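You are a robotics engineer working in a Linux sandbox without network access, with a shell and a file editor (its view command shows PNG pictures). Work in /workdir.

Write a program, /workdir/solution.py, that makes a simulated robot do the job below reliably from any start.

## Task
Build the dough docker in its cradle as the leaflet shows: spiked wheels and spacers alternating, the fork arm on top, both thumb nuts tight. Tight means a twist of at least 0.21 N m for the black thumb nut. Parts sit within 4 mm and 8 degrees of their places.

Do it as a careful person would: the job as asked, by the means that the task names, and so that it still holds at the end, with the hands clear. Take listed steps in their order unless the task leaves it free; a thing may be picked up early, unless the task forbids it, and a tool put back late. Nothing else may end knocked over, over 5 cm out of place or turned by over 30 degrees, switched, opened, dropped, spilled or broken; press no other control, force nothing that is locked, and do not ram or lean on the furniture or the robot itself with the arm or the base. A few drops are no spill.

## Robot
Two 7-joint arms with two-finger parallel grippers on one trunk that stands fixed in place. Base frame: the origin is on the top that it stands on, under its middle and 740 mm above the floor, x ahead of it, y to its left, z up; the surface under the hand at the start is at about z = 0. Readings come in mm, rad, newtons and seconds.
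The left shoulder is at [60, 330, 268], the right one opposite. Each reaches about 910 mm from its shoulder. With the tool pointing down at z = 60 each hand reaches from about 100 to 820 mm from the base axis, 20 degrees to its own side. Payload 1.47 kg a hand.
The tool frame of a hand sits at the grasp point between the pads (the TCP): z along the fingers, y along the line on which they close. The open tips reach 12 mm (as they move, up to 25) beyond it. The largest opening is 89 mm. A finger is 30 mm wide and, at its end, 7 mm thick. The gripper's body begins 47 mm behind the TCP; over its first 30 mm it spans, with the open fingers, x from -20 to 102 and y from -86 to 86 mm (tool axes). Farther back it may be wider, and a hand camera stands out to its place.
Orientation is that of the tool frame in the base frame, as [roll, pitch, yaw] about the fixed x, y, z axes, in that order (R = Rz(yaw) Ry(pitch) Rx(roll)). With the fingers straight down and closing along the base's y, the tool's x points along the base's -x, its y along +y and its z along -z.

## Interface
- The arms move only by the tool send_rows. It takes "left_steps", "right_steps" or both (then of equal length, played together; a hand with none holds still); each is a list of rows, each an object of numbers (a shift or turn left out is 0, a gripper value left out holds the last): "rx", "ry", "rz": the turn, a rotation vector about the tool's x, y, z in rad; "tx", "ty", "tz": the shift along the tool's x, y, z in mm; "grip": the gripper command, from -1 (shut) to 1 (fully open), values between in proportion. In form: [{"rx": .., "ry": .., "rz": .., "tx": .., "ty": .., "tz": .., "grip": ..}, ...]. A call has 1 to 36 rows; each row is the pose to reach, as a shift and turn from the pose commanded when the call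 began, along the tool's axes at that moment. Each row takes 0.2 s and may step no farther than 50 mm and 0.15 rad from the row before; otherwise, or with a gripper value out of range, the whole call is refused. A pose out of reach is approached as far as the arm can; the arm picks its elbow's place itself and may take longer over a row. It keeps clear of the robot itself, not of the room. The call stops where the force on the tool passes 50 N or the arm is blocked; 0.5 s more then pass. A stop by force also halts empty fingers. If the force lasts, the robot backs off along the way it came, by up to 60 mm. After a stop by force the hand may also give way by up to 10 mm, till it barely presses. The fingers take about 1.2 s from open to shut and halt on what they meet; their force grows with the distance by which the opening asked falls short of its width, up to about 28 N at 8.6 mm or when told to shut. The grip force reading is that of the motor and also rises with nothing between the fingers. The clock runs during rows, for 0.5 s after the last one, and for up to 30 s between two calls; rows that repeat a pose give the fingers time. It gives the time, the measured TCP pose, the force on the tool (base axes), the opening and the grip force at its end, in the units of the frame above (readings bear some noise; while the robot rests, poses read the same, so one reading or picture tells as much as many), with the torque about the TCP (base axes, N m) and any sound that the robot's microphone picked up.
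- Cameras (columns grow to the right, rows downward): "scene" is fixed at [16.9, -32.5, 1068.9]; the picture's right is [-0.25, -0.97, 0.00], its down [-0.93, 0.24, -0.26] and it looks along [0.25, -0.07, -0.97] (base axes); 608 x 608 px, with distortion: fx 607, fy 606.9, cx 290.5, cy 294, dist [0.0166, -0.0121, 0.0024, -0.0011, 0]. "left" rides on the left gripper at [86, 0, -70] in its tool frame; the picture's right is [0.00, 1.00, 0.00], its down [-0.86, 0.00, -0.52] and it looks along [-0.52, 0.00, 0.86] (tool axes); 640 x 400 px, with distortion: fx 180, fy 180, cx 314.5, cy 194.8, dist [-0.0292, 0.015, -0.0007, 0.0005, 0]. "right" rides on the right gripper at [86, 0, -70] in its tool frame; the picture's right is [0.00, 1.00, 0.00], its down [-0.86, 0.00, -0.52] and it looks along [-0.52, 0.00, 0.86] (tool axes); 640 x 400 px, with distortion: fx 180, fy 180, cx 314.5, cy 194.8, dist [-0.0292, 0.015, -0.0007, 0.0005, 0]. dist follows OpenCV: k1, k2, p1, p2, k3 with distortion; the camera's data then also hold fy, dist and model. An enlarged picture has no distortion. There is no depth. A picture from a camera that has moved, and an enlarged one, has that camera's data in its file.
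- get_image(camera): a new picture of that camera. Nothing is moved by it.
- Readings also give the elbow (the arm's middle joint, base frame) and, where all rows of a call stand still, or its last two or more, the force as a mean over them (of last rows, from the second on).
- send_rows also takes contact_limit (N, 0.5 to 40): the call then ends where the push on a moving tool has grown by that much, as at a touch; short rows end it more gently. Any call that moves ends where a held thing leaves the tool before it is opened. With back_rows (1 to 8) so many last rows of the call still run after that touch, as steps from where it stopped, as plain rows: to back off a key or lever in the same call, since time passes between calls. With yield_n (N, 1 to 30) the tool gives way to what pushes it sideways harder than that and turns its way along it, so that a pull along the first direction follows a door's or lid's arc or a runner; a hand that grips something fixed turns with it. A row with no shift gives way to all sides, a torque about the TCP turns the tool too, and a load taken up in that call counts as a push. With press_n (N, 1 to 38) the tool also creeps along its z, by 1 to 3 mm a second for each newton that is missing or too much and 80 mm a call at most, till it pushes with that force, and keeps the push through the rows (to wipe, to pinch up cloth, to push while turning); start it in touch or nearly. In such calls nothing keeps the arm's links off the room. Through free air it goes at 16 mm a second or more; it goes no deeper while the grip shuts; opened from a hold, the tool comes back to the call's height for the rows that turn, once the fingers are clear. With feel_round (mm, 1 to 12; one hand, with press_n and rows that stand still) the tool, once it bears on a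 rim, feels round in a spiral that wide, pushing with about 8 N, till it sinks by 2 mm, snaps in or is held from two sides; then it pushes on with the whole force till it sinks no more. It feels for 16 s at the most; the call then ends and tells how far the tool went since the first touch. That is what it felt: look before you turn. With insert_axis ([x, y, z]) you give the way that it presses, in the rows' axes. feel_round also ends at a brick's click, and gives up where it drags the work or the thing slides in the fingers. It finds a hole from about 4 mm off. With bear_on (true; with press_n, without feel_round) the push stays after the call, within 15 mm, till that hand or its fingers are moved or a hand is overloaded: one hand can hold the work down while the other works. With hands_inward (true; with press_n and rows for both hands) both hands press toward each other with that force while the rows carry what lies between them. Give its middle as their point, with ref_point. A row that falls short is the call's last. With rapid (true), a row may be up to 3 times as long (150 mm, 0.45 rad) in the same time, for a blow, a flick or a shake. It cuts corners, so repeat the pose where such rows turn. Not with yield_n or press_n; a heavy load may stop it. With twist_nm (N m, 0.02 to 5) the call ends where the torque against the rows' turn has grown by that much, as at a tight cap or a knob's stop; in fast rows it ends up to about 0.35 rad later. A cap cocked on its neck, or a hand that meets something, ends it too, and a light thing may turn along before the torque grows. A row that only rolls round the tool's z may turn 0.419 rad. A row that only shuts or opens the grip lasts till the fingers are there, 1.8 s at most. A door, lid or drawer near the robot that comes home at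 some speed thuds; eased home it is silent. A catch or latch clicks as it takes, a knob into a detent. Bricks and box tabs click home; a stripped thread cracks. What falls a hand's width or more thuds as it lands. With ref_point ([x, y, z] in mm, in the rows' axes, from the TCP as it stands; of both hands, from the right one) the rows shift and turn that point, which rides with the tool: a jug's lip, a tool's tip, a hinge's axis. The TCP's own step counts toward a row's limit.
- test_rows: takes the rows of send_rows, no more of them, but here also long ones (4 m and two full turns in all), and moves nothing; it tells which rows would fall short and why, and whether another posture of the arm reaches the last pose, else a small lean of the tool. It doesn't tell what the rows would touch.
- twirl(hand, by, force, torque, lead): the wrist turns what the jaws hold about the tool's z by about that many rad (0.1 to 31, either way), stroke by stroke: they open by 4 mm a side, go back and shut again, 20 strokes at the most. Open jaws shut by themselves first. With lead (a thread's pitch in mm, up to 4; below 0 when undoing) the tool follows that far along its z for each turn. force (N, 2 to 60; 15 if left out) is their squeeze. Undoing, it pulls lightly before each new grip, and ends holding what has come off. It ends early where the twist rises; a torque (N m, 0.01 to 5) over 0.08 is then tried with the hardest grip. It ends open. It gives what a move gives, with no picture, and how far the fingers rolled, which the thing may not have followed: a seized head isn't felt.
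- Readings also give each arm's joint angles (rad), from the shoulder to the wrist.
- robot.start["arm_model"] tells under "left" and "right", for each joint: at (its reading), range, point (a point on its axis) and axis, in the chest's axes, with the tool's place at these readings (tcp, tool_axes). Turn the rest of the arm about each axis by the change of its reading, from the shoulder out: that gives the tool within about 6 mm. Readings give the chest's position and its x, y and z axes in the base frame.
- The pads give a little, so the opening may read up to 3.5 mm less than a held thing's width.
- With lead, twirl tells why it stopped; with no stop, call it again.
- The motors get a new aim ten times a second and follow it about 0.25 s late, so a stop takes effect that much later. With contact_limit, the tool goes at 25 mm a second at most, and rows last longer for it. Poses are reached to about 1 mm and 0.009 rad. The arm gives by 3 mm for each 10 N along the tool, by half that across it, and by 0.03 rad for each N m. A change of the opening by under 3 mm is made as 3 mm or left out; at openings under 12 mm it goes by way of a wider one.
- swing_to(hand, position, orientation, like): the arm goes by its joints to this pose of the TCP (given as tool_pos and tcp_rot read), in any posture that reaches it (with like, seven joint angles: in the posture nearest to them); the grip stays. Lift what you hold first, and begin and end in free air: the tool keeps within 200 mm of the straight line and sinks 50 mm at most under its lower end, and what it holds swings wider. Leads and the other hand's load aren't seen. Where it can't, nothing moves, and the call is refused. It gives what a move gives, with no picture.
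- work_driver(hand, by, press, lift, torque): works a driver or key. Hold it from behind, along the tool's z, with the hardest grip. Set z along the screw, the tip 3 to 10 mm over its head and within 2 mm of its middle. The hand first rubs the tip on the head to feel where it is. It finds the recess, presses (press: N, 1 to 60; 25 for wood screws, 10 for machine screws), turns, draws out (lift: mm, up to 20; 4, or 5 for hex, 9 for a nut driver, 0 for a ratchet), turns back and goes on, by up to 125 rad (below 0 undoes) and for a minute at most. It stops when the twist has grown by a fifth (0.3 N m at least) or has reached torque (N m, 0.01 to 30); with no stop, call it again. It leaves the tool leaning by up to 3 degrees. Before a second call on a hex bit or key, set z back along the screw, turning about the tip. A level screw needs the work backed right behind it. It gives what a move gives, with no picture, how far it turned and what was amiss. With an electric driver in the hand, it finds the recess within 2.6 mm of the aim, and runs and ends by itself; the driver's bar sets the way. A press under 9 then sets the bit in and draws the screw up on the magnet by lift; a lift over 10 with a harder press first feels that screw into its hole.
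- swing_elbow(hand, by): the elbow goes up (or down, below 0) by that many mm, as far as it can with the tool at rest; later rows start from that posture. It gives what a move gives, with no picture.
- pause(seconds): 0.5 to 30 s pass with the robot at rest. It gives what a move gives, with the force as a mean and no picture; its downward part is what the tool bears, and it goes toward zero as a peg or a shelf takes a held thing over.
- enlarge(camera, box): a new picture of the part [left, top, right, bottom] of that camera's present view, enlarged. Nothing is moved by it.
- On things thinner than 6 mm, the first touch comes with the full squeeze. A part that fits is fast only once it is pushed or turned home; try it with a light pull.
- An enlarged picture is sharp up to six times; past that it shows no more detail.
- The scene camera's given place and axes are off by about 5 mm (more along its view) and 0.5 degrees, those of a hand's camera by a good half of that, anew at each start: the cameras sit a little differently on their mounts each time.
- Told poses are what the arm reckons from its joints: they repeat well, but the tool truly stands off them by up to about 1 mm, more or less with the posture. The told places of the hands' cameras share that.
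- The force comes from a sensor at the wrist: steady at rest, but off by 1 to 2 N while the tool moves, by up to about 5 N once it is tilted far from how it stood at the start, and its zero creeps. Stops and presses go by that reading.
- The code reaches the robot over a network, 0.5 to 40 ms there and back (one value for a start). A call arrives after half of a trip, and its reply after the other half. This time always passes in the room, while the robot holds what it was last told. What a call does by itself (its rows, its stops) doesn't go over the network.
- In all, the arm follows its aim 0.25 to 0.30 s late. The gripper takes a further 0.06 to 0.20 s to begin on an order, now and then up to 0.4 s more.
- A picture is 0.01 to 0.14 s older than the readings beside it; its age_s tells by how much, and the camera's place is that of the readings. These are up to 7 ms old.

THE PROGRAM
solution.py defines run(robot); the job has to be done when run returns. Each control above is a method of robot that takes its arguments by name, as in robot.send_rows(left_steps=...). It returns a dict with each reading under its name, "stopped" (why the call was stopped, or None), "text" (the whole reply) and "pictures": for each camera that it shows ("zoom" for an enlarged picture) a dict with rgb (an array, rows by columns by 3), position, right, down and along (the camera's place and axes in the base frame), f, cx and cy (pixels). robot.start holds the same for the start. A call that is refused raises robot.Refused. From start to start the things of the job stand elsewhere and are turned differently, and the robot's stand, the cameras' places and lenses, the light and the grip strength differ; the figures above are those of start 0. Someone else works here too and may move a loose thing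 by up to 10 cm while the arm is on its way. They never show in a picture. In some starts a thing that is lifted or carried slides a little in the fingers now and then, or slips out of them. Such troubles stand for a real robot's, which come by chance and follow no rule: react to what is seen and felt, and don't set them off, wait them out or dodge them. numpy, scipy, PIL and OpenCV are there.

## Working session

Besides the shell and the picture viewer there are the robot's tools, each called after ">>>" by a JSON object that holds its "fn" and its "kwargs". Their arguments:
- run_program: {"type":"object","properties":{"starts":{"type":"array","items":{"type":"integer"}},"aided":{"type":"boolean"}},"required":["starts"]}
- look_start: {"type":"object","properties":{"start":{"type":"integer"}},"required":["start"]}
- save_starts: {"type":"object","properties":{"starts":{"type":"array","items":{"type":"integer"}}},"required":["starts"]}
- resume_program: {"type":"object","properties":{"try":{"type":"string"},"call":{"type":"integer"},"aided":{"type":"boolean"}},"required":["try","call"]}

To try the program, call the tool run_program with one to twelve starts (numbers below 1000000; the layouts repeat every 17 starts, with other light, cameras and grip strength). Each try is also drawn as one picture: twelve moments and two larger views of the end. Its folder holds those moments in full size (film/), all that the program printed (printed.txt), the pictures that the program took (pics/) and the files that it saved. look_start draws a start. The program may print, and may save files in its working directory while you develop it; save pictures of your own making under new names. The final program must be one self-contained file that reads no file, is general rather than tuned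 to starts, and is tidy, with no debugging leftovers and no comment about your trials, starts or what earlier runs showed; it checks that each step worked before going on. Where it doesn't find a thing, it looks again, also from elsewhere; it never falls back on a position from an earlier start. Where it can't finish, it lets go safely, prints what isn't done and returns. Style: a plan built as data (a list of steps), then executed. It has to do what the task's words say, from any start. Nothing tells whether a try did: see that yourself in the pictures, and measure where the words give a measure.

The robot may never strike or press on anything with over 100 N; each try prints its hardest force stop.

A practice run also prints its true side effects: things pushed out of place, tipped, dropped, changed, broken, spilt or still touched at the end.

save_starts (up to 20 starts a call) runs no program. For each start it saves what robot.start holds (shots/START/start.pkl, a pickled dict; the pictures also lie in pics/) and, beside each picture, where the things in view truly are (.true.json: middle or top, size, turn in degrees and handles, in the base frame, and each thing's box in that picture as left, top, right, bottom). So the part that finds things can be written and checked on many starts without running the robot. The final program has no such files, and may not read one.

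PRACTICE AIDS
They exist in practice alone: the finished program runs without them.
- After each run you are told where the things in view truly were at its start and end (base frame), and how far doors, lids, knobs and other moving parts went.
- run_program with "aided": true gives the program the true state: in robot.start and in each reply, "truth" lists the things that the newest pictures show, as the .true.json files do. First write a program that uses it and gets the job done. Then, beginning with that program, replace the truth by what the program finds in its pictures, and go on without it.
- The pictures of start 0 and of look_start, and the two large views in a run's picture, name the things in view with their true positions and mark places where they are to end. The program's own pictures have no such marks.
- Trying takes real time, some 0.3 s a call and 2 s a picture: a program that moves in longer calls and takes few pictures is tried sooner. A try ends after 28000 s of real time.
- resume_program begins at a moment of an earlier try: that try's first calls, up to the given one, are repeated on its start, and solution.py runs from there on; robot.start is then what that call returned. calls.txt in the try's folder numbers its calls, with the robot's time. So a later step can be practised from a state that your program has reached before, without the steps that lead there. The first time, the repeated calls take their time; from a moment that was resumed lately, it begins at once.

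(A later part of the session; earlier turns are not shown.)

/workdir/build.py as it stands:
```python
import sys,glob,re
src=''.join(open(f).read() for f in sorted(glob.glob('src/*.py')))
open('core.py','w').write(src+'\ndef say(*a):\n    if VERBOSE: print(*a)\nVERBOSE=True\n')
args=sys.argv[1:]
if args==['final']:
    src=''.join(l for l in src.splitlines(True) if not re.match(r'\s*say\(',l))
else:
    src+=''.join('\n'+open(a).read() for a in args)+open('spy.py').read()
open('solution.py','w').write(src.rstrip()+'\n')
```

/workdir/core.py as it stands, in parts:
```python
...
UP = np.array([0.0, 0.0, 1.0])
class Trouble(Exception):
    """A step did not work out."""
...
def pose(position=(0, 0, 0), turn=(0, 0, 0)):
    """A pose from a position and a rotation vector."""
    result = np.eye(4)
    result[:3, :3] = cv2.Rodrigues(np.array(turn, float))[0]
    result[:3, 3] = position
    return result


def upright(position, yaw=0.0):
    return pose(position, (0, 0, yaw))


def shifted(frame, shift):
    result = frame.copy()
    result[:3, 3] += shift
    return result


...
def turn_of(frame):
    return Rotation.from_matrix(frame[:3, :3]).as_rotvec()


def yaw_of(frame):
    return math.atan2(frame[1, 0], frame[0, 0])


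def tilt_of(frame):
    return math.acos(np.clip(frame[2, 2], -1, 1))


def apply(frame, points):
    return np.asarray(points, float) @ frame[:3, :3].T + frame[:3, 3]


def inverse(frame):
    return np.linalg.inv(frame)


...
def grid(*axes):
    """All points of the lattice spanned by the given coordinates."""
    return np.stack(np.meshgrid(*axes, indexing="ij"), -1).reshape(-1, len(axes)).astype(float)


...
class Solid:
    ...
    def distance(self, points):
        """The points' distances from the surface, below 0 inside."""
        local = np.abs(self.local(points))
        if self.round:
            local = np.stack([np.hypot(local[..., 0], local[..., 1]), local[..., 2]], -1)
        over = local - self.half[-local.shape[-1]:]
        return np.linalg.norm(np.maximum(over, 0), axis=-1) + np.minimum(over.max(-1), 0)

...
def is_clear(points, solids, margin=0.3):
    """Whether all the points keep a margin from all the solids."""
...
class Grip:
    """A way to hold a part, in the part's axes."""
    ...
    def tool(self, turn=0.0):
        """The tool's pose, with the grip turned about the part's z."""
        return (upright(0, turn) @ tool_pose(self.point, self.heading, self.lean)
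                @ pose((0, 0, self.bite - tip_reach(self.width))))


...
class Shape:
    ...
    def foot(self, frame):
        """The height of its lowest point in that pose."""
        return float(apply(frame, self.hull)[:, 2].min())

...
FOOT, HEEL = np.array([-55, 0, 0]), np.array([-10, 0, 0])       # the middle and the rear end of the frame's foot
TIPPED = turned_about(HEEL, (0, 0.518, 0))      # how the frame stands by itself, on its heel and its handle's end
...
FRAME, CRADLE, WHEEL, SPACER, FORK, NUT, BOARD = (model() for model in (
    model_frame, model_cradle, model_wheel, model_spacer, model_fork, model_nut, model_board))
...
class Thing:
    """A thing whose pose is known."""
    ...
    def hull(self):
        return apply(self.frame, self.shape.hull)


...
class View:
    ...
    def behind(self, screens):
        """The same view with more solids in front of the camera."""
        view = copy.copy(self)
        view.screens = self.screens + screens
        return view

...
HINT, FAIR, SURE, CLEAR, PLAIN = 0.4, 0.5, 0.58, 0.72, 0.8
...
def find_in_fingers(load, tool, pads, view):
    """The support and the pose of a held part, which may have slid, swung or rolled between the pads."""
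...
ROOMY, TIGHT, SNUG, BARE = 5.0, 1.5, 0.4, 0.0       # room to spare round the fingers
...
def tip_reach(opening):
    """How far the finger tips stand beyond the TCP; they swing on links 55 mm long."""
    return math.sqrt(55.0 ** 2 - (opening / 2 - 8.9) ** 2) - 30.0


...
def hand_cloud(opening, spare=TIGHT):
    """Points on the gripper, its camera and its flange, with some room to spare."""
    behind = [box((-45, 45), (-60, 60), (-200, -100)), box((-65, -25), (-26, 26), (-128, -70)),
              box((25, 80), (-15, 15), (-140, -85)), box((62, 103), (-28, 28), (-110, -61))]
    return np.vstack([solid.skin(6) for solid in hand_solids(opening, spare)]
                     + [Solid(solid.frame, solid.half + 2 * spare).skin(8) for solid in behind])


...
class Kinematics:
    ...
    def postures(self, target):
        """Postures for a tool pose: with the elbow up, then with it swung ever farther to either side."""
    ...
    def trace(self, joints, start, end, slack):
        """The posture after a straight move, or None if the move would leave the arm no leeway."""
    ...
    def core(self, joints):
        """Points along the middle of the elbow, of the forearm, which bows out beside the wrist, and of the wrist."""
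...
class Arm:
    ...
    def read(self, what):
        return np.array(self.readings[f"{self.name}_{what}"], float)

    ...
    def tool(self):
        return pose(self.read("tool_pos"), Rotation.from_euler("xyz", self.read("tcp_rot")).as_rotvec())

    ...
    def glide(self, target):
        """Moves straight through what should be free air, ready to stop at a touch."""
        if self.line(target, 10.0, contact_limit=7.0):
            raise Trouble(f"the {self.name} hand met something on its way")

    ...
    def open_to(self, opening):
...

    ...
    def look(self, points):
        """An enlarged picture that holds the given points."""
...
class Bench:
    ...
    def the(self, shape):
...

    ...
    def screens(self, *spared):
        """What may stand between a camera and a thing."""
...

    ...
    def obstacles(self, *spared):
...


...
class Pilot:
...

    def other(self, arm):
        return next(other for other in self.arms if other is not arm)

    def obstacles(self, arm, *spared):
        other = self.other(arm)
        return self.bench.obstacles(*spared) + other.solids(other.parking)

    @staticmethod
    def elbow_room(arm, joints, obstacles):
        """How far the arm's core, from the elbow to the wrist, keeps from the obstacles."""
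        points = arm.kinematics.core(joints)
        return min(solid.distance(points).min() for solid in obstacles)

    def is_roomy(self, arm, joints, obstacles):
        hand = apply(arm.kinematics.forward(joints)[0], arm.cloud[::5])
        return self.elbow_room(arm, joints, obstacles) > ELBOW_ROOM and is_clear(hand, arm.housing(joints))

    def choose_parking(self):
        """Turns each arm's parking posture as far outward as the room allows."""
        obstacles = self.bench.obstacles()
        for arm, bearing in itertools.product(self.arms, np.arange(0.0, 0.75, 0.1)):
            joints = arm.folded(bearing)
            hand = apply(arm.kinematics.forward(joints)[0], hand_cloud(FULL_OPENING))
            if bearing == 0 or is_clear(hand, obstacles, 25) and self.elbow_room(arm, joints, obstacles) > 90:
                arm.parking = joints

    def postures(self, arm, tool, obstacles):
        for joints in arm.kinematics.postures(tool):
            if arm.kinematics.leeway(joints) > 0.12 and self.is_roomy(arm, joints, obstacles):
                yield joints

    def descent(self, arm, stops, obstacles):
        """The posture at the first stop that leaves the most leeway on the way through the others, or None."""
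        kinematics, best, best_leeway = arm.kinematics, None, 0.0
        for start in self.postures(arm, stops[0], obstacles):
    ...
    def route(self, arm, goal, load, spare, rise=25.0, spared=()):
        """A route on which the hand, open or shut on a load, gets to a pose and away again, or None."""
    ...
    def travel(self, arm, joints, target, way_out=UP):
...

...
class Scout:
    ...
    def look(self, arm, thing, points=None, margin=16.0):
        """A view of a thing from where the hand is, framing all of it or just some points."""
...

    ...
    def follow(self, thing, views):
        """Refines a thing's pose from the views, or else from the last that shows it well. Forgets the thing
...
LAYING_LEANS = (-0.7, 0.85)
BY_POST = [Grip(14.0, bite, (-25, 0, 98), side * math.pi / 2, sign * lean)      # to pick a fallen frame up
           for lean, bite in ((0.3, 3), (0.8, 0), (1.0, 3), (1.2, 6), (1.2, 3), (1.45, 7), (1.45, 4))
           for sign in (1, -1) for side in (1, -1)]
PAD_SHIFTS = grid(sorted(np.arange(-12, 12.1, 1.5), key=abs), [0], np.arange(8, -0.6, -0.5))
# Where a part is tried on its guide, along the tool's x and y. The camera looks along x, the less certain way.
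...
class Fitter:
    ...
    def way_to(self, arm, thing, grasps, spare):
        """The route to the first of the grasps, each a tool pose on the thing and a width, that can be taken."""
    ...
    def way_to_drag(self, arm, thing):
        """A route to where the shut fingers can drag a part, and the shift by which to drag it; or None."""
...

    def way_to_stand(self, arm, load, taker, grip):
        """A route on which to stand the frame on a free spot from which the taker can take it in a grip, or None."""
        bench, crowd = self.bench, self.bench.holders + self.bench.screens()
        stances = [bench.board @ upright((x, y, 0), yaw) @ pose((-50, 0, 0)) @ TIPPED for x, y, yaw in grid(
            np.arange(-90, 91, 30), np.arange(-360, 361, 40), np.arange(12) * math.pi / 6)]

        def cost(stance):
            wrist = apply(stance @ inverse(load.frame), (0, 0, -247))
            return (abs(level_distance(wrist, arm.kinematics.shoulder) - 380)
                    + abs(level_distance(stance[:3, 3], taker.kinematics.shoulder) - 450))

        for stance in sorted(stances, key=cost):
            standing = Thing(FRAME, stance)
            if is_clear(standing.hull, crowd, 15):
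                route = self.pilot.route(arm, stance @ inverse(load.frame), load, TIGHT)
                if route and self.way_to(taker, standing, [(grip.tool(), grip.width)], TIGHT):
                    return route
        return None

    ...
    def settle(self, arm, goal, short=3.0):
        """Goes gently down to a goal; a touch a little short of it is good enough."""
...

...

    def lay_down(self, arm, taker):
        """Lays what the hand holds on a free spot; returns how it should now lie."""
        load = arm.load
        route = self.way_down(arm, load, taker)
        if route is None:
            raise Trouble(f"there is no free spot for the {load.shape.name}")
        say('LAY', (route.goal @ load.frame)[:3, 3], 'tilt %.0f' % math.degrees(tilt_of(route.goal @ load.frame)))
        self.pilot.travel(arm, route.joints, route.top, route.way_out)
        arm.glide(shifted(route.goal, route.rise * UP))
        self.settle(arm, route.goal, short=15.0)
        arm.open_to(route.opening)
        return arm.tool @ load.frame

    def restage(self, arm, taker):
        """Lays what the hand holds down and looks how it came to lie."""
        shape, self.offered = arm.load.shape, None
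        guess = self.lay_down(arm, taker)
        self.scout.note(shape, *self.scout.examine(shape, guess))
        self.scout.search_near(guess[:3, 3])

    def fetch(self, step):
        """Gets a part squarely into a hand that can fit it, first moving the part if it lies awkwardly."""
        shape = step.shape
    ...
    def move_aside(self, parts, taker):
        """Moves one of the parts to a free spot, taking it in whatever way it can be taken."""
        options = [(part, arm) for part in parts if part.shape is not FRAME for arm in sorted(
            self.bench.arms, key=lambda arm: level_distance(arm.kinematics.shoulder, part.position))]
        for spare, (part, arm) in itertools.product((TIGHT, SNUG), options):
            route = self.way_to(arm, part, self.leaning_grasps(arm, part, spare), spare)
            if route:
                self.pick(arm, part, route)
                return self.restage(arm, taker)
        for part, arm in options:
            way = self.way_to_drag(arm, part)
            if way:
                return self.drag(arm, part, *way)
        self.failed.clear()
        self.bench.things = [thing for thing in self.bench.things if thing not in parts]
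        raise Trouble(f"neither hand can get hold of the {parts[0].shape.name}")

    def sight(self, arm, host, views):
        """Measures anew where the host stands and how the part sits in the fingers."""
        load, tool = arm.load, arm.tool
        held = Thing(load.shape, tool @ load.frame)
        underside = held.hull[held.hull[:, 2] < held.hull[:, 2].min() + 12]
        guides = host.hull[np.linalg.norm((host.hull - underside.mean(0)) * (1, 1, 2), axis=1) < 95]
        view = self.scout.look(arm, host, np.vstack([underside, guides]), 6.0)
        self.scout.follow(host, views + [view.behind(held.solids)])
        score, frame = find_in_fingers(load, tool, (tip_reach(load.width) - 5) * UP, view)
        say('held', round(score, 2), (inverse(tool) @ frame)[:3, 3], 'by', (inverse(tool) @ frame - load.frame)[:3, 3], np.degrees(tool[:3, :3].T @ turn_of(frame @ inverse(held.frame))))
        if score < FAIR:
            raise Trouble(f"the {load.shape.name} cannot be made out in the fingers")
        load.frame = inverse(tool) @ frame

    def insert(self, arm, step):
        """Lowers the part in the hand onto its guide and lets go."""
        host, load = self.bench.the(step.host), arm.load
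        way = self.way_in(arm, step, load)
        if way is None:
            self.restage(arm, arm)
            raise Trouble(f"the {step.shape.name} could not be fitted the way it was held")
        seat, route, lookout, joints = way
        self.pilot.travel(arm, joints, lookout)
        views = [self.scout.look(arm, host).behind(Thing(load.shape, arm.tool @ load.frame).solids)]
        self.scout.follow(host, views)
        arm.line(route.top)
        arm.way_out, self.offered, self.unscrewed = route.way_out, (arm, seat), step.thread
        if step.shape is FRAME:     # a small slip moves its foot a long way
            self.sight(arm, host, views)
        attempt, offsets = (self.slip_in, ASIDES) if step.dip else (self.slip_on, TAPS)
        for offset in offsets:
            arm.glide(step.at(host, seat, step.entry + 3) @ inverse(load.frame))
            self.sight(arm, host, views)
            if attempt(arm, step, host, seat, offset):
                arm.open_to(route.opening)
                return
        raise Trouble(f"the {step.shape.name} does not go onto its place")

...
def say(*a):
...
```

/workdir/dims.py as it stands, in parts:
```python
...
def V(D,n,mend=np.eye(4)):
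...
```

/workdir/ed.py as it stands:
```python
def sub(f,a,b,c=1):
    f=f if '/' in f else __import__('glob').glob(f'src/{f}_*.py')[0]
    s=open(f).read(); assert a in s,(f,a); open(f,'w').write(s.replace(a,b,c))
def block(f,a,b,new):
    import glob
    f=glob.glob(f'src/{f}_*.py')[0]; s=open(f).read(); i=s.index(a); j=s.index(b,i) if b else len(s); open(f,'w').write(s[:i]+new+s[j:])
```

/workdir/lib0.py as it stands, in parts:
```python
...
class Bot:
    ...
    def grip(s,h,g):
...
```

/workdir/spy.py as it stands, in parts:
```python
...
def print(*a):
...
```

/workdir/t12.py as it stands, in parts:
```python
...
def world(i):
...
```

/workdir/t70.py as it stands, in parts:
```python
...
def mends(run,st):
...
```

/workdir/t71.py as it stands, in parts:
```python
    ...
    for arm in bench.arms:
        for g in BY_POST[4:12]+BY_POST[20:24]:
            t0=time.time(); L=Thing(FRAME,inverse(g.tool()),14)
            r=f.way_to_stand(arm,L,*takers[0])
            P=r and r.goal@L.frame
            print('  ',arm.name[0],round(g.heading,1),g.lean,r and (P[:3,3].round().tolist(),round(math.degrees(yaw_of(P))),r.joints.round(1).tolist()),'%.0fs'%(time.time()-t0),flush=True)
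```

```bash
cd /workdir && cat > t72.py <<'EOF'
import sys,time
from t12 import *
core.VERBOSE=False
bench,pilot,f=world(5); bench.things.remove(bench.the(FRAME))
crowd=bench.holders+bench.screens()
stances = [bench.board @ upright((x, y, 0), yaw) @ pose((-50, 0, 0)) @ TIPPED for x, y, yaw in grid(np.arange(-90, 91, 30), np.arange(-360, 361, 40), np.arange(12) * math.pi / 6)]
print(FRAME.foot(stances[0]), apply(stances[0],[HEEL,(96,0,60.5),(100,0,64.5)]))
ok=[s for s in stances if is_clear(apply(s,FRAME.hull),crowd,15)]; print(len(stances),len(ok))
arm=bench.arms[0]; g=BY_POST[4]; L=Thing(FRAME,inverse(g.tool()),14)
obst=pilot.obstacles(arm); hand=np.vstack([hand_cloud(w,TIGHT) for w in (14,26)])
for s in ok[::3]:
    goal=s@g.tool()
    print(s[:3,3].round(),round(math.degrees(yaw_of(s))),'hand',is_clear(apply(goal,hand),obst),apply(goal,hand)[:,2].min().round(),'ik',len(list(arm.kinematics.postures(goal))),len(list(pilot.postures(arm,goal,obst))),'route',bool(pilot.route(arm,goal,L,TIGHT)),'take',[bool(f.way_to(arm,Thing(FRAME,s),[(h.tool(),27)],TIGHT)) for h in FRAME.grips])
EOF
OMP_NUM_THREADS=1 python3 t72.py
```

```text
14.0 [[ 155.   -532.     14.  ]
 [ 277.05 -532.     14.08]
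 [ 282.51 -532.     15.57]]
1596 80
[ 259. -506.    9.] -150 hand False 86.0 ik 7 0 route False take [False, True, False, True]
[ 266. -492.    9.] 180 hand True 86.0 ik 7 0 route False take [False, False, False, False]
[ 241. -408.    9.] -120 hand True 86.0 ik 7 5 route True take [False, True, False, True]
[ 215. -423.    9.] 90 hand False 86.0 ik 7 0 route False take [False, False, False, False]
[ 189. -328.    9.] -60 hand True 86.0 ik 7 6 route True take [False, True, False, True]
[ 241. -376.    9.] 120 hand False 86.0 ik 7 0 route False take [False, False, False, False]
[ 189. -288.    9.] -60 hand True 86.0 ik 7 6 route True take [False, True, False, True]
[ 241. -336.    9.] 120 hand False 86.0 ik 7 0 route False take [False, False, False, False]
[ 189. -248.    9.] -60 hand True 86.0 ik 7 6 route True take [False, True, False, True]
[ 215. -201.    9.] -90 hand True 86.0 ik 7 1 route True take [False, False, False, False]
[ 241. -256.    9.] 120 hand False 86.0 ik 0 0 route False take [False, False, False, True]
[ 215. -223.    9.] 90 hand True 86.0 ik 7 0 route False take [False, True, False, True]
[ 189. -128.    9.] -60 hand True 86.0 ik 7 4 route True take [False, True, False, True]
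[189. -88.   9.] -60 hand True 86.0 ik 7 4 route True take [False, True, False, True]
[241. 192.   9.] -120 hand True 86.0 ik 7 3 route True take [False, False, False, True]
[189. 144.   9.] 60 hand False 86.0 ik 7 0 route False take [False, False, False, False]
[215. 239.   9.] -90 hand True 86.0 ik 7 3 route True take [False, True, False, True]
[ 271. -368.    9.] -120 hand True 86.0 ik 7 5 route True take [False, True, False, True]
[ 245. -423.    9.] 90 hand False 86.0 ik 7 0 route False take [False, True, False, True]
[ 245. -383.    9.] 90 hand False 86.0 ik 0 0 route False take [False, True, False, True]
[ 219. -288.    9.] -60 hand True 86.0 ik 7 6 route True take [False, True, False, True]
[ 245. -241.    9.] -90 hand True 86.0 ik 7 5 route True take [False, True, False, False]
[ 245. -201.    9.] -90 hand True 86.0 ik 7 5 route True take [False, False, False, False]
[245. 239.   9.] -90 hand True 86.0 ik 7 3 route True take [False, True, False, True]
[ 301. -368.    9.] -120 hand True 86.0 ik 7 5 route True take [False, True, False, True]
[ 249. -248.    9.] -60 hand True 86.0 ik 7 6 route True take [False, True, False, True]
[ 305. -463.    9.] 90 hand False 86.0 ik 7 0 route False take [False, True, False, True]
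```

```bash
cd /workdir && cat > e_tmp.py <<'EOF'
from ed import *
sub('i','''    def way_to_stand(self, arm, load, taker, grip):
        """A route on which to stand the frame on a free spot from which the taker can take it in a grip, or None."""''','''    def way_to_stand(self, arm, load, taker):
        """A route on which to stand the frame on a free spot of the board where the taker can take it, or None."""''')
sub('i','np.arange(-90, 91, 30), np.arange(-360, 361, 40)','np.arange(-80, 81, 20), np.arange(-360, 361, 30)')
sub('i','[(grip.tool(), grip.width)], TIGHT):','[(grip.tool(), grip.width) for grip in FRAME.grips], TIGHT):')
EOF
python3 e_tmp.py; python3 build.py; sed -i 's/\*takers\[0\])/takers[0][0])/; s/BY_POST\[4:12\]+BY_POST\[20:24\]/BY_POST[4:24:3]/' t71.py
export OMP_NUM_THREADS=1; timeout 400 python3 t71.py 5 1 > o1.txt & timeout 400 python3 t71.py 11 6 > o2.txt; wait; cat o1.txt o2.txt
```

```text
5 [('r', 0.58), ('l', 0.58), ('r', 0.3), ('l', 0.3), ('r', 0.8), ('l', 0.8), ('r', 0.16), ('l', 0.16)]
   r 1.6 0.8 ([251.0, 232.0, 9.0], -120, [-0.2, 0.2, 1.3, 2.1, 0.9, 0.8, -2.5]) 10s
   r -1.6 -0.8 ([251.0, 232.0, 9.0], -120, [1.0, 0.1, 0.0, 2.1, 1.1, 1.0, 0.6]) 7s
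   r 1.6 -1.0 ([274.0, -322.0, 9.0], 0, [-0.7, -0.2, 0.0, 2.3, 0.6, 2.0, 1.2]) 5s
   r -1.6 1.2 ([274.0, -322.0, 9.0], 0, [-0.7, -0.1, 0.0, 2.4, 0.7, 2.0, -2.1]) 6s
   r 1.6 1.2 ([274.0, -322.0, 9.0], 0, [0.8, -0.1, 0.0, 2.3, -0.6, 2.0, 2.1]) 6s
   r -1.6 -1.2 ([274.0, -322.0, 9.0], 0, [0.8, -0.1, 0.0, 2.3, -0.7, 2.1, -1.1]) 7s
   r 1.6 -1.45 None 8s
   l 1.6 0.8 ([199.0, 202.0, 9.0], -60, [0.3, -0.2, 0.0, 2.2, 0.3, 1.9, -2.1]) 1s
   l -1.6 -0.8 ([199.0, 202.0, 9.0], -60, [0.3, -0.2, 0.0, 2.2, 0.3, 2.0, 1.1]) 1s
   l 1.6 -1.0 ([251.0, -246.0, 9.0], 120, [0.9, 0.2, 0.0, 1.9, 1.2, 1.2, 0.5]) 7s
   l -1.6 1.2 ([251.0, -246.0, 9.0], 120, [-0.2, 0.8, 1.3, 1.9, 0.6, 0.9, -2.4]) 8s
   l 1.6 1.2 ([199.0, 202.0, 9.0], -60, [0.1, -0.0, 0.0, 2.2, 0.5, 2.1, -2.2]) 1s
   l -1.6 -1.2 ([199.0, 202.0, 9.0], -60, [0.1, -0.1, 0.0, 2.2, 0.5, 2.2, 1.0]) 1s
   l 1.6 -1.45 None 9s
1 [('r', 0.58), ('l', 0.58), ('r', 0.3), ('l', 0.3), ('r', 0.8), ('r', 0.16), ('l', 0.16)]
   r 1.6 0.8 ([439.0, -86.0, 9.0], -150, [1.4, -0.8, -1.1, 2.5, 0.3, 0.8, -2.2]) 1s
   r -1.6 -0.8 ([439.0, -86.0, 9.0], -150, [0.1, -0.3, 0.0, 2.4, 1.0, 1.2, 0.5]) 1s
   r 1.6 -1.0 ([419.0, -116.0, 9.0], -150, [1.1, -0.2, 0.0, 2.3, -1.0, 1.6, -0.3]) 1s
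   r -1.6 1.2 ([384.0, -52.0, 9.0], 0, [0.1, -0.1, 0.0, 2.4, 1.3, 1.4, -1.7]) 1s
   r 1.6 1.2 ([439.0, -86.0, 9.0], -150, [1.7, -0.7, -1.5, 2.3, 0.6, 1.1, -2.5]) 1s
   r -1.6 -1.2 ([439.0, -86.0, 9.0], -150, [-0.0, -0.0, 0.0, 2.2, 1.1, 1.7, 0.3]) 1s
   r 1.6 -1.45 ([249.0, -458.0, 9.0], -60, [-1.7, -0.4, 0.0, 2.6, 1.0, 2.1, 1.2]) 6s
   l 1.6 0.8 ([391.0, -108.0, 9.0], 30, [0.7, -0.1, 0.0, 2.3, 1.3, 0.6, -1.1]) 1s
   l -1.6 -0.8 ([391.0, -108.0, 9.0], 30, [0.7, -0.1, 0.0, 2.3, 1.3, 0.6, 2.1]) 1s
   l 1.6 -1.0 ([466.0, -142.0, 9.0], 180, [0.9, -0.0, 0.0, 2.2, 1.7, 0.4, 0.6]) 1s
   l -1.6 1.2 ([466.0, -142.0, 9.0], 180, [2.2, 0.2, -1.5, 2.3, 2.0, 0.8, -2.7]) 1s
   l 1.6 1.2 ([344.0, -52.0, 9.0], 0, [0.4, -0.1, 0.0, 2.4, 1.5, 1.2, -1.7]) 0s
   l -1.6 -1.2 ([344.0, -52.0, 9.0], 0, [0.4, -0.2, 0.0, 2.4, 1.4, 1.2, 1.6]) 1s
   l 1.6 -1.45 None 10s
11 [('r', 0.58), ('l', 0.58), ('r', 0.3), ('l', 0.3), ('r', 0.8), ('l', 0.8), ('r', 0.16), ('l', 0.16)]
   r 1.6 0.8 ([429.0, -166.0, 9.0], -150, [1.2, -0.8, -1.1, 2.5, 0.3, 1.0, -2.3]) 1s
   r -1.6 -0.8 ([429.0, -166.0, 9.0], -150, [-0.2, -0.3, 0.0, 2.4, 0.9, 1.4, 0.3]) 1s
   r 1.6 -1.0 ([314.0, 48.0, 9.0], 0, [0.5, -0.2, 0.0, 2.4, 1.2, 1.2, 1.7]) 1s
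   r -1.6 1.2 ([314.0, 48.0, 9.0], 0, [0.5, -0.2, 0.0, 2.5, 1.5, 1.2, -1.7]) 1s
   r 1.6 1.2 ([329.0, 44.0, 9.0], -150, [1.8, -0.8, -1.2, 2.6, 0.8, 0.7, -2.5]) 1s
   r -1.6 -1.2 ([429.0, -166.0, 9.0], -150, [-0.2, 0.0, 0.0, 2.1, 1.0, 1.8, 0.3]) 2s
   r 1.6 -1.45 None 11s
   l 1.6 0.8 ([314.0, 48.0, 9.0], 0, [0.3, -0.2, 0.0, 2.4, 0.9, 1.4, -1.5]) 1s
   l -1.6 -0.8 ([314.0, 48.0, 9.0], 0, [0.3, -0.2, 0.0, 2.3, 0.9, 1.4, 1.7]) 1s
   l 1.6 -1.0 ([429.0, -166.0, 9.0], -150, [-0.6, 0.2, 1.6, 2.2, -1.9, 0.3, -1.8]) 1s
   l -1.6 1.2 ([429.0, -166.0, 9.0], -150, [1.1, 0.2, 0.0, 2.4, 0.3, -0.8, -0.7]) 1s
   l 1.6 1.2 ([334.0, 18.0, 9.0], 0, [0.2, -0.2, 0.0, 2.5, 1.3, 1.3, -1.7]) 1s
   l -1.6 -1.2 ([334.0, 18.0, 9.0], 0, [0.2, -0.3, 0.0, 2.5, 1.3, 1.4, 1.5]) 1s
   l 1.6 -1.45 None 11s
6 [('r', 0.58), ('l', 0.58), ('r', 0.3), ('l', 0.3), ('r', 0.8), ('l', 0.8), ('r', 0.16), ('l', 0.16)]
   r 1.6 0.8 ([351.0, -676.0, 9.0], 120, [-0.1, -0.8, -1.1, 2.6, 0.3, 0.6, -2.1]) 1s
   r -1.6 -0.8 ([351.0, -676.0, 9.0], 120, [-1.3, -0.4, 0.0, 2.5, 1.1, 1.1, 0.5]) 1s
   r 1.6 -1.0 ([271.0, -676.0, 9.0], 120, [-0.4, -0.2, 0.0, 2.3, -1.0, 1.6, -0.3]) 1s
   r -1.6 1.2 ([271.0, -676.0, 9.0], 120, [-2.0, -0.7, 1.4, 2.3, -0.5, 1.2, 2.5]) 2s
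   r 1.6 1.2 ([351.0, -676.0, 9.0], 120, [0.1, -0.7, -1.4, 2.4, 0.6, 1.0, -2.5]) 1s
   r -1.6 -1.2 ([351.0, -676.0, 9.0], 120, [-1.5, -0.1, 0.0, 2.3, 1.2, 1.6, 0.4]) 1s
   r 1.6 -1.45 ([225.0, -551.0, 9.0], -90, [-2.0, -0.5, 0.0, 2.7, 1.2, 1.9, 1.4]) 5s
   l 1.6 0.8 ([199.0, 102.0, 9.0], -60, [0.5, -0.0, 0.0, 2.1, 0.5, 1.8, -1.9]) 1s
   l -1.6 -0.8 ([199.0, 102.0, 9.0], -60, [0.5, -0.0, 0.0, 2.1, 0.5, 1.9, 1.2]) 1s
   l 1.6 -1.0 ([199.0, 44.0, 9.0], 60, [0.6, 0.2, 0.0, 1.8, 0.5, 2.1, -0.1]) 3s
   l -1.6 1.2 ([199.0, 44.0, 9.0], 60, [1.5, 0.6, -1.0, 1.7, 0.6, 2.4, 2.6]) 3s
   l 1.6 1.2 ([199.0, 102.0, 9.0], -60, [0.4, 0.0, 0.0, 2.2, 0.7, 2.0, -2.0]) 1s
   l -1.6 -1.2 ([199.0, 102.0, 9.0], -60, [0.3, -0.0, 0.0, 2.1, 0.7, 2.0, 1.2]) 1s
   l 1.6 -1.45 None 10s
```

```bash
cd /workdir && cat > t73.py <<'EOF'
# pick feasibility for a frame on its side
import sys,time
from t12 import *
core.VERBOSE=False
rng=np.random.default_rng(int(sys.argv[1]))
def drop(bench,P):
    obst=[s for s in bench.obstacles() if s.distance(P[:3,3])<300]
    best=None
    for r in np.radians(np.arange(-15,16,3)):
      for p in np.radians(np.arange(-9,10,3)):
        Q=P@pose(turn=(r,0,p)); Q=shifted(Q,-(apply(Q,FRAME.hull)[:,2].min())*UP)
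        for k in range(60):
            if is_clear(apply(Q,FRAME.hull),obst,-0.5): break
            Q=shifted(Q,UP*1.0)
        h=apply(Q,(-15,0,65))[2]
        if best is None or h<best[0]: best=(h,Q)
    return best
for k in range(int(sys.argv[2])):
    i=int(rng.integers(17)); bench,pilot,f=world(i); fr=bench.the(FRAME); cr=bench.the(CRADLE); bench.things.remove(fr)
    while 1:
        u=rng.uniform(0.2,1.1); c=fr.position*(1-u)+cr.position*u+rng.normal(0,50,3)
        P=upright(c,rng.uniform(0,6.3))@pose(turn=(rng.choice([-1,1])*math.pi/2,0,0))@pose((0,0,-65))
        h,Q=drop(bench,P)
        if h<45: break
    t=Thing(FRAME,Q); bench.things.append(t); t0=time.time(); out=[]
    for arm in bench.arms:
        for sp in (TIGHT,SNUG):
            ok=[g for g in BY_POST if f.way_to(arm,t,[(g.tool(),14)],sp)]
            if ok: break
        out.append(arm.name[0]+(':' if sp==TIGHT else '!')+' '.join(sorted({'%+.2f/%d'%(g.lean,g.bite) for g in ok},key=lambda s:abs(float(s[:5])))[:3]))
    print(i,apply(Q,(-25,0,98)).round().tolist(),'studs to %.0f'%math.degrees(math.atan2(Q[1,2],Q[0,2])),'tilt %.0f'%math.degrees(tilt_of(Q)),out,'%.0fs'%(time.time()-t0),flush=True)
EOF
export OMP_NUM_THREADS=1; timeout 300 python3 t73.py 1 16 > o1.txt & timeout 300 python3 t73.py 2 16 > o2.txt; wait; cat o1.txt o2.txt
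```

```text
8 [308.0, -125.0, 43.0] studs to -178 tilt 81 ['r:-0.80/0 +0.80/0 +1.00/3', 'l:+1.00/3 -1.00/3 +1.20/3'] 6s
9 [287.0, -210.0, 27.0] studs to 138 tilt 90 ['r:-0.80/0 +1.00/3 -1.00/3', 'l:-0.80/0 +1.00/3 -1.00/3'] 6s
6 [400.0, -506.0, 29.0] studs to -95 tilt 96 ['r:-1.20/3 -1.45/4 +1.45/7', 'l!'] 1s
16 [208.0, -250.0, 27.0] studs to 148 tilt 96 ['r!', 'l!'] 1s
16 [494.0, -375.0, 29.0] studs to 131 tilt 84 ['r:+1.00/3 -1.00/3 +1.20/3', 'l:-1.00/3 +1.00/3'] 3s
15 [432.0, -258.0, 31.0] studs to 94 tilt 90 ['r:-0.80/0 +1.00/3 -1.00/3', 'l:-0.80/0 +1.00/3 -1.00/3'] 4s
16 [482.0, -453.0, 27.0] studs to -21 tilt 90 ['r:+1.20/3 -1.20/3 -1.45/4', 'l!'] 2s
9 [360.0, -293.0, 27.0] studs to -134 tilt 90 ['r!', 'l!'] 1s
5 [399.0, -298.0, 32.0] studs to 32 tilt 87 ['r:-0.80/0 +0.80/0 +1.00/3', 'l!'] 3s
16 [394.0, -407.0, 30.0] studs to 144 tilt 96 ['r:+1.20/3 +1.20/6 -1.20/3', 'l!'] 6s
0 [301.0, -180.0, 38.0] studs to -27 tilt 87 ['r:+1.45/4 -1.45/4', 'l:+1.45/4 -1.45/4'] 2s
7 [349.0, -246.0, 36.0] studs to -173 tilt 90 ['r!', 'l!'] 1s
15 [431.0, -292.0, 30.0] studs to -88 tilt 99 ['r:+1.45/4 -1.45/4', 'l!'] 1s
4 [221.0, -246.0, 27.0] studs to 172 tilt 96 ['r!', 'l!'] 1s
11 [431.0, -212.0, 28.0] studs to 34 tilt 96 ['r:+1.20/3 -1.20/3 +1.45/4', 'l:+1.45/4 -1.45/4'] 2s
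9 [273.0, -184.0, 27.0] studs to -64 tilt 90 ['r:-0.80/0 +1.00/3 -1.00/3', 'l:+1.20/3 +1.20/6 -1.20/3'] 6s
14 [413.0, -352.0, 35.0] studs to -7 tilt 93 ['r:-1.00/3 +1.00/3 -1.20/6', 'l!'] 3s
16 [413.0, -517.0, 37.0] studs to 144 tilt 90 ['r!', 'l!'] 1s
12 [432.0, -237.0, 30.0] studs to -24 tilt 99 ['r!', 'l!'] 1s
6 [462.0, -435.0, 28.0] studs to 10 tilt 96 ['r!', 'l!'] 1s
16 [471.0, -393.0, 26.0] studs to -38 tilt 99 ['r:+1.20/3 -1.20/3 -1.45/4', 'l!'] 1s
6 [414.0, -418.0, 31.0] studs to 52 tilt 90 ['r:-0.80/0 +0.80/0 -1.00/3', 'l!'] 3s
10 [356.0, -220.0, 30.0] studs to -81 tilt 99 ['r:-1.45/4 +1.45/4', 'l!'] 2s
3 [481.0, -340.0, 27.0] studs to 54 tilt 90 ['r!', 'l!'] 1s
14 [447.0, -154.0, 32.0] studs to -123 tilt 87 ['r!-1.45/4 +1.45/4', 'l!-1.45/4 +1.45/4'] 2s
3 [422.0, -385.0, 27.0] studs to 31 tilt 90 ['r:-0.80/0 +0.80/0 -1.00/3', 'l!'] 3s
1 [341.0, -292.0, 31.0] studs to -112 tilt 93 ['r:-0.80/0 -1.00/3 +1.00/3', 'l!'] 5s
12 [364.0, -289.0, 34.0] studs to 172 tilt 93 ['r:-1.45/4 -1.45/7 +1.45/7', 'l!'] 7s
11 [334.0, -246.0, 27.0] studs to 84 tilt 90 ['r:-0.80/0 -1.00/3 +1.00/3', 'l:-0.80/0 -1.00/3 +1.00/3'] 3s
6 [379.0, -467.0, 27.0] studs to -81 tilt 96 ['r:-1.45/4 +1.45/4', 'l!'] 1s
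10 [443.0, -369.0, 41.0] studs to -49 tilt 90 ['r:-0.80/0 +0.80/0 -1.00/3', 'l!'] 1s
0 [380.0, -210.0, 40.0] studs to -67 tilt 90 ['r:-0.80/0 +0.80/0 -1.00/3', 'l:-1.45/4 -1.45/7 +1.45/7'] 2s
```

```bash
cd /workdir && sed -i 's/for g in BY_POST\[4:24:3\]:/for g in [Grip(14.0,4,(-25,0,z),s*math.pi\/2,l) for l,z,s in ((1.45,98,1),(1.45,98,-1),(1.45,112,1),(1.35,98,1),(-1.35,98,-1))]:/; s/round(g.heading,1),g.lean,/round(g.heading,1),g.lean,g.point[2],/' t71.py
export OMP_NUM_THREADS=1; timeout 400 python3 t71.py 5 1 0 > o1.txt & timeout 400 python3 t71.py 11 6 15 > o2.txt; wait; cat o1.txt o2.txt | grep -v "^[0-9]" | cut -c1-62 | paste - -
```

```text
   r 1.6 1.45 98 ([219.0, -398.0, 9.0], -60, [0.1, 0.1, 0.0, 2	   r -1.6 1.45 98 ([274.0, -322.0, 9.0], 0, [-0.9, -0.1, 0.0, 
   r 1.6 1.45 112 ([219.0, -398.0, 9.0], -60, [0.1, 0.1, 0.0, 	   r 1.6 1.35 98 ([251.0, 232.0, 9.0], -120, [-0.2, 0.8, 1.2, 
   r -1.6 -1.35 98 ([219.0, -398.0, 9.0], -60, [0.1, 0.0, 0.0,	   l 1.6 1.45 98 ([199.0, 202.0, 9.0], -60, [0.0, 0.0, 0.0, 2.
   l -1.6 1.45 98 ([251.0, -276.0, 9.0], 120, [0.1, 0.9, 1.1, 	   l 1.6 1.45 112 ([199.0, 202.0, 9.0], -60, [0.0, 0.0, 0.0, 2
   l 1.6 1.35 98 ([199.0, 202.0, 9.0], -60, [0.1, 0.0, 0.0, 2.	   l -1.6 -1.35 98 ([199.0, 202.0, 9.0], -60, [0.0, -0.0, 0.0,
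   r 1.6 1.45 98 ([439.0, -86.0, 9.0], -150, [-1.2, 0.8, 1.4, 	   r -1.6 1.45 98 ([391.0, -108.0, 9.0], 30, [-0.0, 0.3, 0.0, 
   r 1.6 1.45 112 ([439.0, -86.0, 9.0], -150, [-1.3, 0.8, 1.4,	   r 1.6 1.35 98 ([439.0, -86.0, 9.0], -150, [-1.3, 0.7, 1.5, 
   r -1.6 -1.35 98 ([439.0, -56.0, 9.0], -150, [0.0, 0.1, 0.0,	   l 1.6 1.45 98 ([384.0, -52.0, 9.0], 0, [0.4, -0.0, 0.0, 2.4
   l -1.6 1.45 98 ([406.0, -142.0, 9.0], 180, [2.3, -0.7, -1.4	   l 1.6 1.45 112 ([384.0, -52.0, 9.0], 0, [0.4, -0.0, 0.0, 2.
   l 1.6 1.35 98 ([364.0, -52.0, 9.0], 0, [0.4, -0.1, 0.0, 2.4	   l -1.6 -1.35 98 ([304.0, -52.0, 9.0], 0, [0.5, -0.4, 0.0, 2
   r 1.6 1.45 98 ([321.0, -108.0, 9.0], 30, [1.3, 0.3, 0.0, 1.	   r -1.6 1.45 98 ([261.0, -138.0, 9.0], 30, [-0.1, -0.1, 0.0,
   r 1.6 1.45 112 ([321.0, -108.0, 9.0], 30, [1.3, 0.4, 0.0, 1	   r 1.6 1.35 98 ([321.0, -108.0, 9.0], 30, [1.3, 0.3, 0.0, 1.
   r -1.6 -1.35 98 ([261.0, -138.0, 9.0], 30, [0.4, 0.3, 1.0, 	   l 1.6 1.45 98 ([334.0, -52.0, 9.0], 0, [0.4, -0.2, 0.0, 2.6
   l -1.6 1.45 98 ([409.0, -56.0, 9.0], -150, [0.8, -0.3, 0.0,	   l 1.6 1.45 112 ([334.0, -52.0, 9.0], 0, [0.4, -0.2, 0.0, 2.
   l 1.6 1.35 98 ([334.0, -52.0, 9.0], 0, [0.4, -0.2, 0.0, 2.5	   l -1.6 -1.35 98 ([199.0, 202.0, 9.0], -60, [0.0, -0.0, 0.0,
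   r 1.6 1.45 98 ([429.0, -166.0, 9.0], -150, [-1.3, 0.5, 1.2,	   r -1.6 1.45 98 ([314.0, 48.0, 9.0], 0, [0.4, -0.3, 0.0, 2.6
   r 1.6 1.45 112 ([429.0, -166.0, 9.0], -150, [-1.3, 0.5, 1.2	   r 1.6 1.35 98 ([429.0, -166.0, 9.0], -150, [-1.4, 0.5, 1.3,
   r -1.6 -1.35 98 ([429.0, -166.0, 9.0], -150, [-0.3, 0.1, 0.	   l 1.6 1.45 98 ([334.0, 18.0, 9.0], 0, [0.2, -0.3, 0.0, 2.6,
   l -1.6 1.45 98 ([294.0, 48.0, 9.0], 0, [1.2, 0.8, 0.0, 1.2,	   l 1.6 1.45 112 ([334.0, 18.0, 9.0], 0, [0.2, -0.2, 0.0, 2.6
   l 1.6 1.35 98 ([334.0, 18.0, 9.0], 0, [0.2, -0.3, 0.0, 2.6,	   l -1.6 -1.35 98 ([254.0, 48.0, 9.0], 0, [0.1, -0.7, 0.0, 2.
   r 1.6 1.45 98 ([251.0, 132.0, 9.0], -120, [-0.5, 0.8, 1.4, 	   r -1.6 1.45 98 ([199.0, 44.0, 9.0], 60, [0.6, 0.2, 0.0, 2.0
   r 1.6 1.45 112 ([251.0, 132.0, 9.0], -120, [-0.5, 0.8, 1.4,	   r 1.6 1.35 98 ([351.0, -676.0, 9.0], 120, [0.2, -0.7, -1.5,
   r -1.6 -1.35 98 ([351.0, -676.0, 9.0], 120, [-1.5, -0.0, 0.	   l 1.6 1.45 98 ([199.0, 102.0, 9.0], -60, [0.3, 0.1, 0.0, 2.
   l -1.6 1.45 98 ([199.0, 44.0, 9.0], 60, [1.3, 0.7, -0.8, 1.	   l 1.6 1.45 112 ([199.0, 102.0, 9.0], -60, [0.3, 0.1, 0.0, 2
   l 1.6 1.35 98 ([199.0, 102.0, 9.0], -60, [0.3, 0.1, 0.0, 2.	   l -1.6 -1.35 98 ([199.0, 102.0, 9.0], -60, [0.3, 0.0, 0.0, 
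   r 1.6 1.45 98 ([359.0, -6.0, 9.0], -150, [1.8, -0.8, -1.5, 	   r -1.6 1.45 98 ([384.0, -2.0, 9.0], 0, [0.2, -0.1, 0.0, 2.5
   r 1.6 1.45 112 ([359.0, -6.0, 9.0], -150, [1.8, -0.8, -1.4,	   r 1.6 1.35 98 ([359.0, -6.0, 9.0], -150, [1.7, -0.8, -1.4, 
   r -1.6 -1.35 98 ([386.0, -2.0, 9.0], 180, [0.4, -0.5, 0.0, 	   l 1.6 1.45 98 ([384.0, -2.0, 9.0], 0, [0.2, -0.1, 0.0, 2.5,
   l -1.6 1.45 98 ([379.0, -58.0, 9.0], 150, [2.1, -0.7, -1.6,	   l 1.6 1.45 112 ([384.0, -2.0, 9.0], 0, [0.2, -0.1, 0.0, 2.4
   l 1.6 1.35 98 ([384.0, -2.0, 9.0], 0, [0.2, -0.1, 0.0, 2.4,	   l -1.6 -1.35 98 ([304.0, -2.0, 9.0], 0, [0.3, -0.4, 0.0, 2.
```

```bash
cd /workdir && cat > e_tmp.py <<'EOF'
from ed import *
sub('i','''BY_POST = [Grip(14.0, bite, (-25, 0, 98), side * math.pi / 2, sign * lean)      # to pick a fallen frame up
           for lean, bite in ((0.3, 3), (0.8, 0), (1.0, 3), (1.2, 6), (1.2, 3), (1.45, 7), (1.45, 4))
           for sign in (1, -1) for side in (1, -1)]
''','''BY_POST = [Grip(14.0, bite, (-25, 0, 98), side * math.pi / 2, lean)     # to pick a fallen frame up
           for lean, bite in ((0.3, 3), (-0.8, 0), (0.8, 0), (1.0, 3), (-1.0, 3), (1.2, 6), (-1.2, 6), (1.2, 3),
                              (-1.2, 3), (-1.35, 5), (1.45, 7), (1.45, 4)) for side in (1, -1)]
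''')
block('i','    def lay_down(self, arm, taker):','    def restage(self','''    def lay_down(self, arm, taker):
        """Lays what the hand holds on a free spot; returns how it should now lie."""
        load, is_frame = arm.load, arm.load.shape is FRAME
        route = (self.way_to_stand if is_frame else self.way_down)(arm, load, taker)
        if route is None:
            raise Trouble(f"there is no free spot for the {load.shape.name}")
        resting = route.goal @ load.frame
        say('LAY', resting[:3, 3], 'tilt %.0f' % math.degrees(tilt_of(resting)), 'yaw %.0f' % math.degrees(yaw_of(resting)), route.joints)
        self.pilot.travel(arm, route.joints, route.top, route.way_out)
        if is_frame:        # it swings in the fingers as it is turned up
            resting = shifted(resting, -4 * UP)
            with contextlib.suppress(Trouble):
                self.measure_load(arm, arm.look(apply(arm.tool, load.hull)))
        arm.glide(shifted(resting, route.rise * UP) @ inverse(load.frame))
        self.settle(arm, resting @ inverse(load.frame), short=15.0)
        arm.open_to(route.opening)
        resting = arm.tool @ load.frame
        if is_frame:
            arm.glide(shifted(arm.aim, 85 * resting[:3, 2]))
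        return resting

''')
sub('i','''        options = [(part, arm) for part in parts if part.shape is not FRAME for arm in sorted(''','''        options = [(part, arm) for part in parts for arm in sorted(''')
sub('i','''        for part, arm in options:
            way = self.way_to_drag(arm, part)
''','''        for part, arm in options:
            way = part.shape is not FRAME and self.way_to_drag(arm, part)
''')
block('i','    def sight(self, arm, host, views):','    def insert(self','''    @staticmethod
    def measure_load(arm, view):
        """Measures anew how the part sits in the fingers."""
        load, tool = arm.load, arm.tool
        score, frame = find_in_fingers(load, tool, (tip_reach(load.width) - 5) * UP, view)
        say('held', round(score, 2), (inverse(tool) @ frame)[:3, 3], 'by', (inverse(tool) @ frame - load.frame)[:3, 3], np.degrees(tool[:3, :3].T @ turn_of(frame @ inverse(tool @ load.frame))))
        if score < FAIR:
            raise Trouble(f"the {load.shape.name} cannot be made out in the fingers")
        load.frame = inverse(tool) @ frame

    def sight(self, arm, host, views):
        """Measures anew, from one picture, where the host stands and how the part sits in the fingers."""
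        held = Thing(arm.load.shape, arm.tool @ arm.load.frame)
        underside = held.hull[held.hull[:, 2] < held.hull[:, 2].min() + 12]
        guides = host.hull[np.linalg.norm((host.hull - underside.mean(0)) * (1, 1, 2), axis=1) < 95]
        view = self.scout.look(arm, host, np.vstack([underside, guides]), 6.0)
        self.scout.follow(host, views + [view.behind(held.solids)])
        self.measure_load(arm, view)

''')
EOF
python3 e_tmp.py; python3 build.py; cat > t74.py <<'EOF'
# fallen frames: fit quality in the EXAMINE views
from t70 import *
import sys
cases=[]
for run,st in ((44,164),(44,158),(34,12),(34,13),(34,3),(34,4),(34,9),(34,8)):
    lines=open(f'runs/{run:03d}_start{st}/trace.txt').read().split('\n'); pics=[]; k=0; seen=False
    D=load(run,st); M=mends(run,st)
    for l in lines:
        if 'slipped out' in l: seen=True
        if ' enlarge ' in l: pics.append(int(l[1:].split()[0]))
        if seen and l.startswith('EXAMINE frame') and k<4:
            v=[float(x) for x in re.findall(r'-?\d+\.?\d*(?:e-?\d+)?',l)]
            if 70<v[5]<110:
                k+=1; views=[V(D,n,M[D['pics'][n]['cam']]) for n in pics[-2:]]
                for w in views: w.rgb=w.rgb.astype(np.float32)
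                cases.append((run,st,pics[-2:],v,views))
pickle.dump(cases,open('fallen.pkl','wb')); print([(c[1],c[2],c[3][0]) for c in cases])
EOF
python3 t74.py
```

```text
[(164, [143, 145], 0.29), (164, [164, 166], 0.26), (164, [201, 203], 0.62), (164, [205, 207], 0.39), (158, [132, 134], 0.64), (158, [138, 140], 0.59), (158, [197, 199], 0.63), (158, [201, 203], 0.41), (12, [156, 158], 0.61), (12, [162, 164], 0.57), (12, [182, 184], 0.57), (12, [218, 220], 0.58), (13, [134, 136], 0.67), (13, [158, 160], 0.68), (13, [164, 166], 0.68), (3, [147, 149], 0.34), (3, [183, 185], 0.62), (3, [187, 189], 0.39), (4, [133, 135], 0.58), (4, [154, 156], 0.63), (4, [158, 160], 0.52), (4, [182, 184], 0.61), (9, [139, 141], 0.55), (9, [196, 198], 0.63), (9, [200, 202], 0.65), (9, [206, 208], 0.59)]
```

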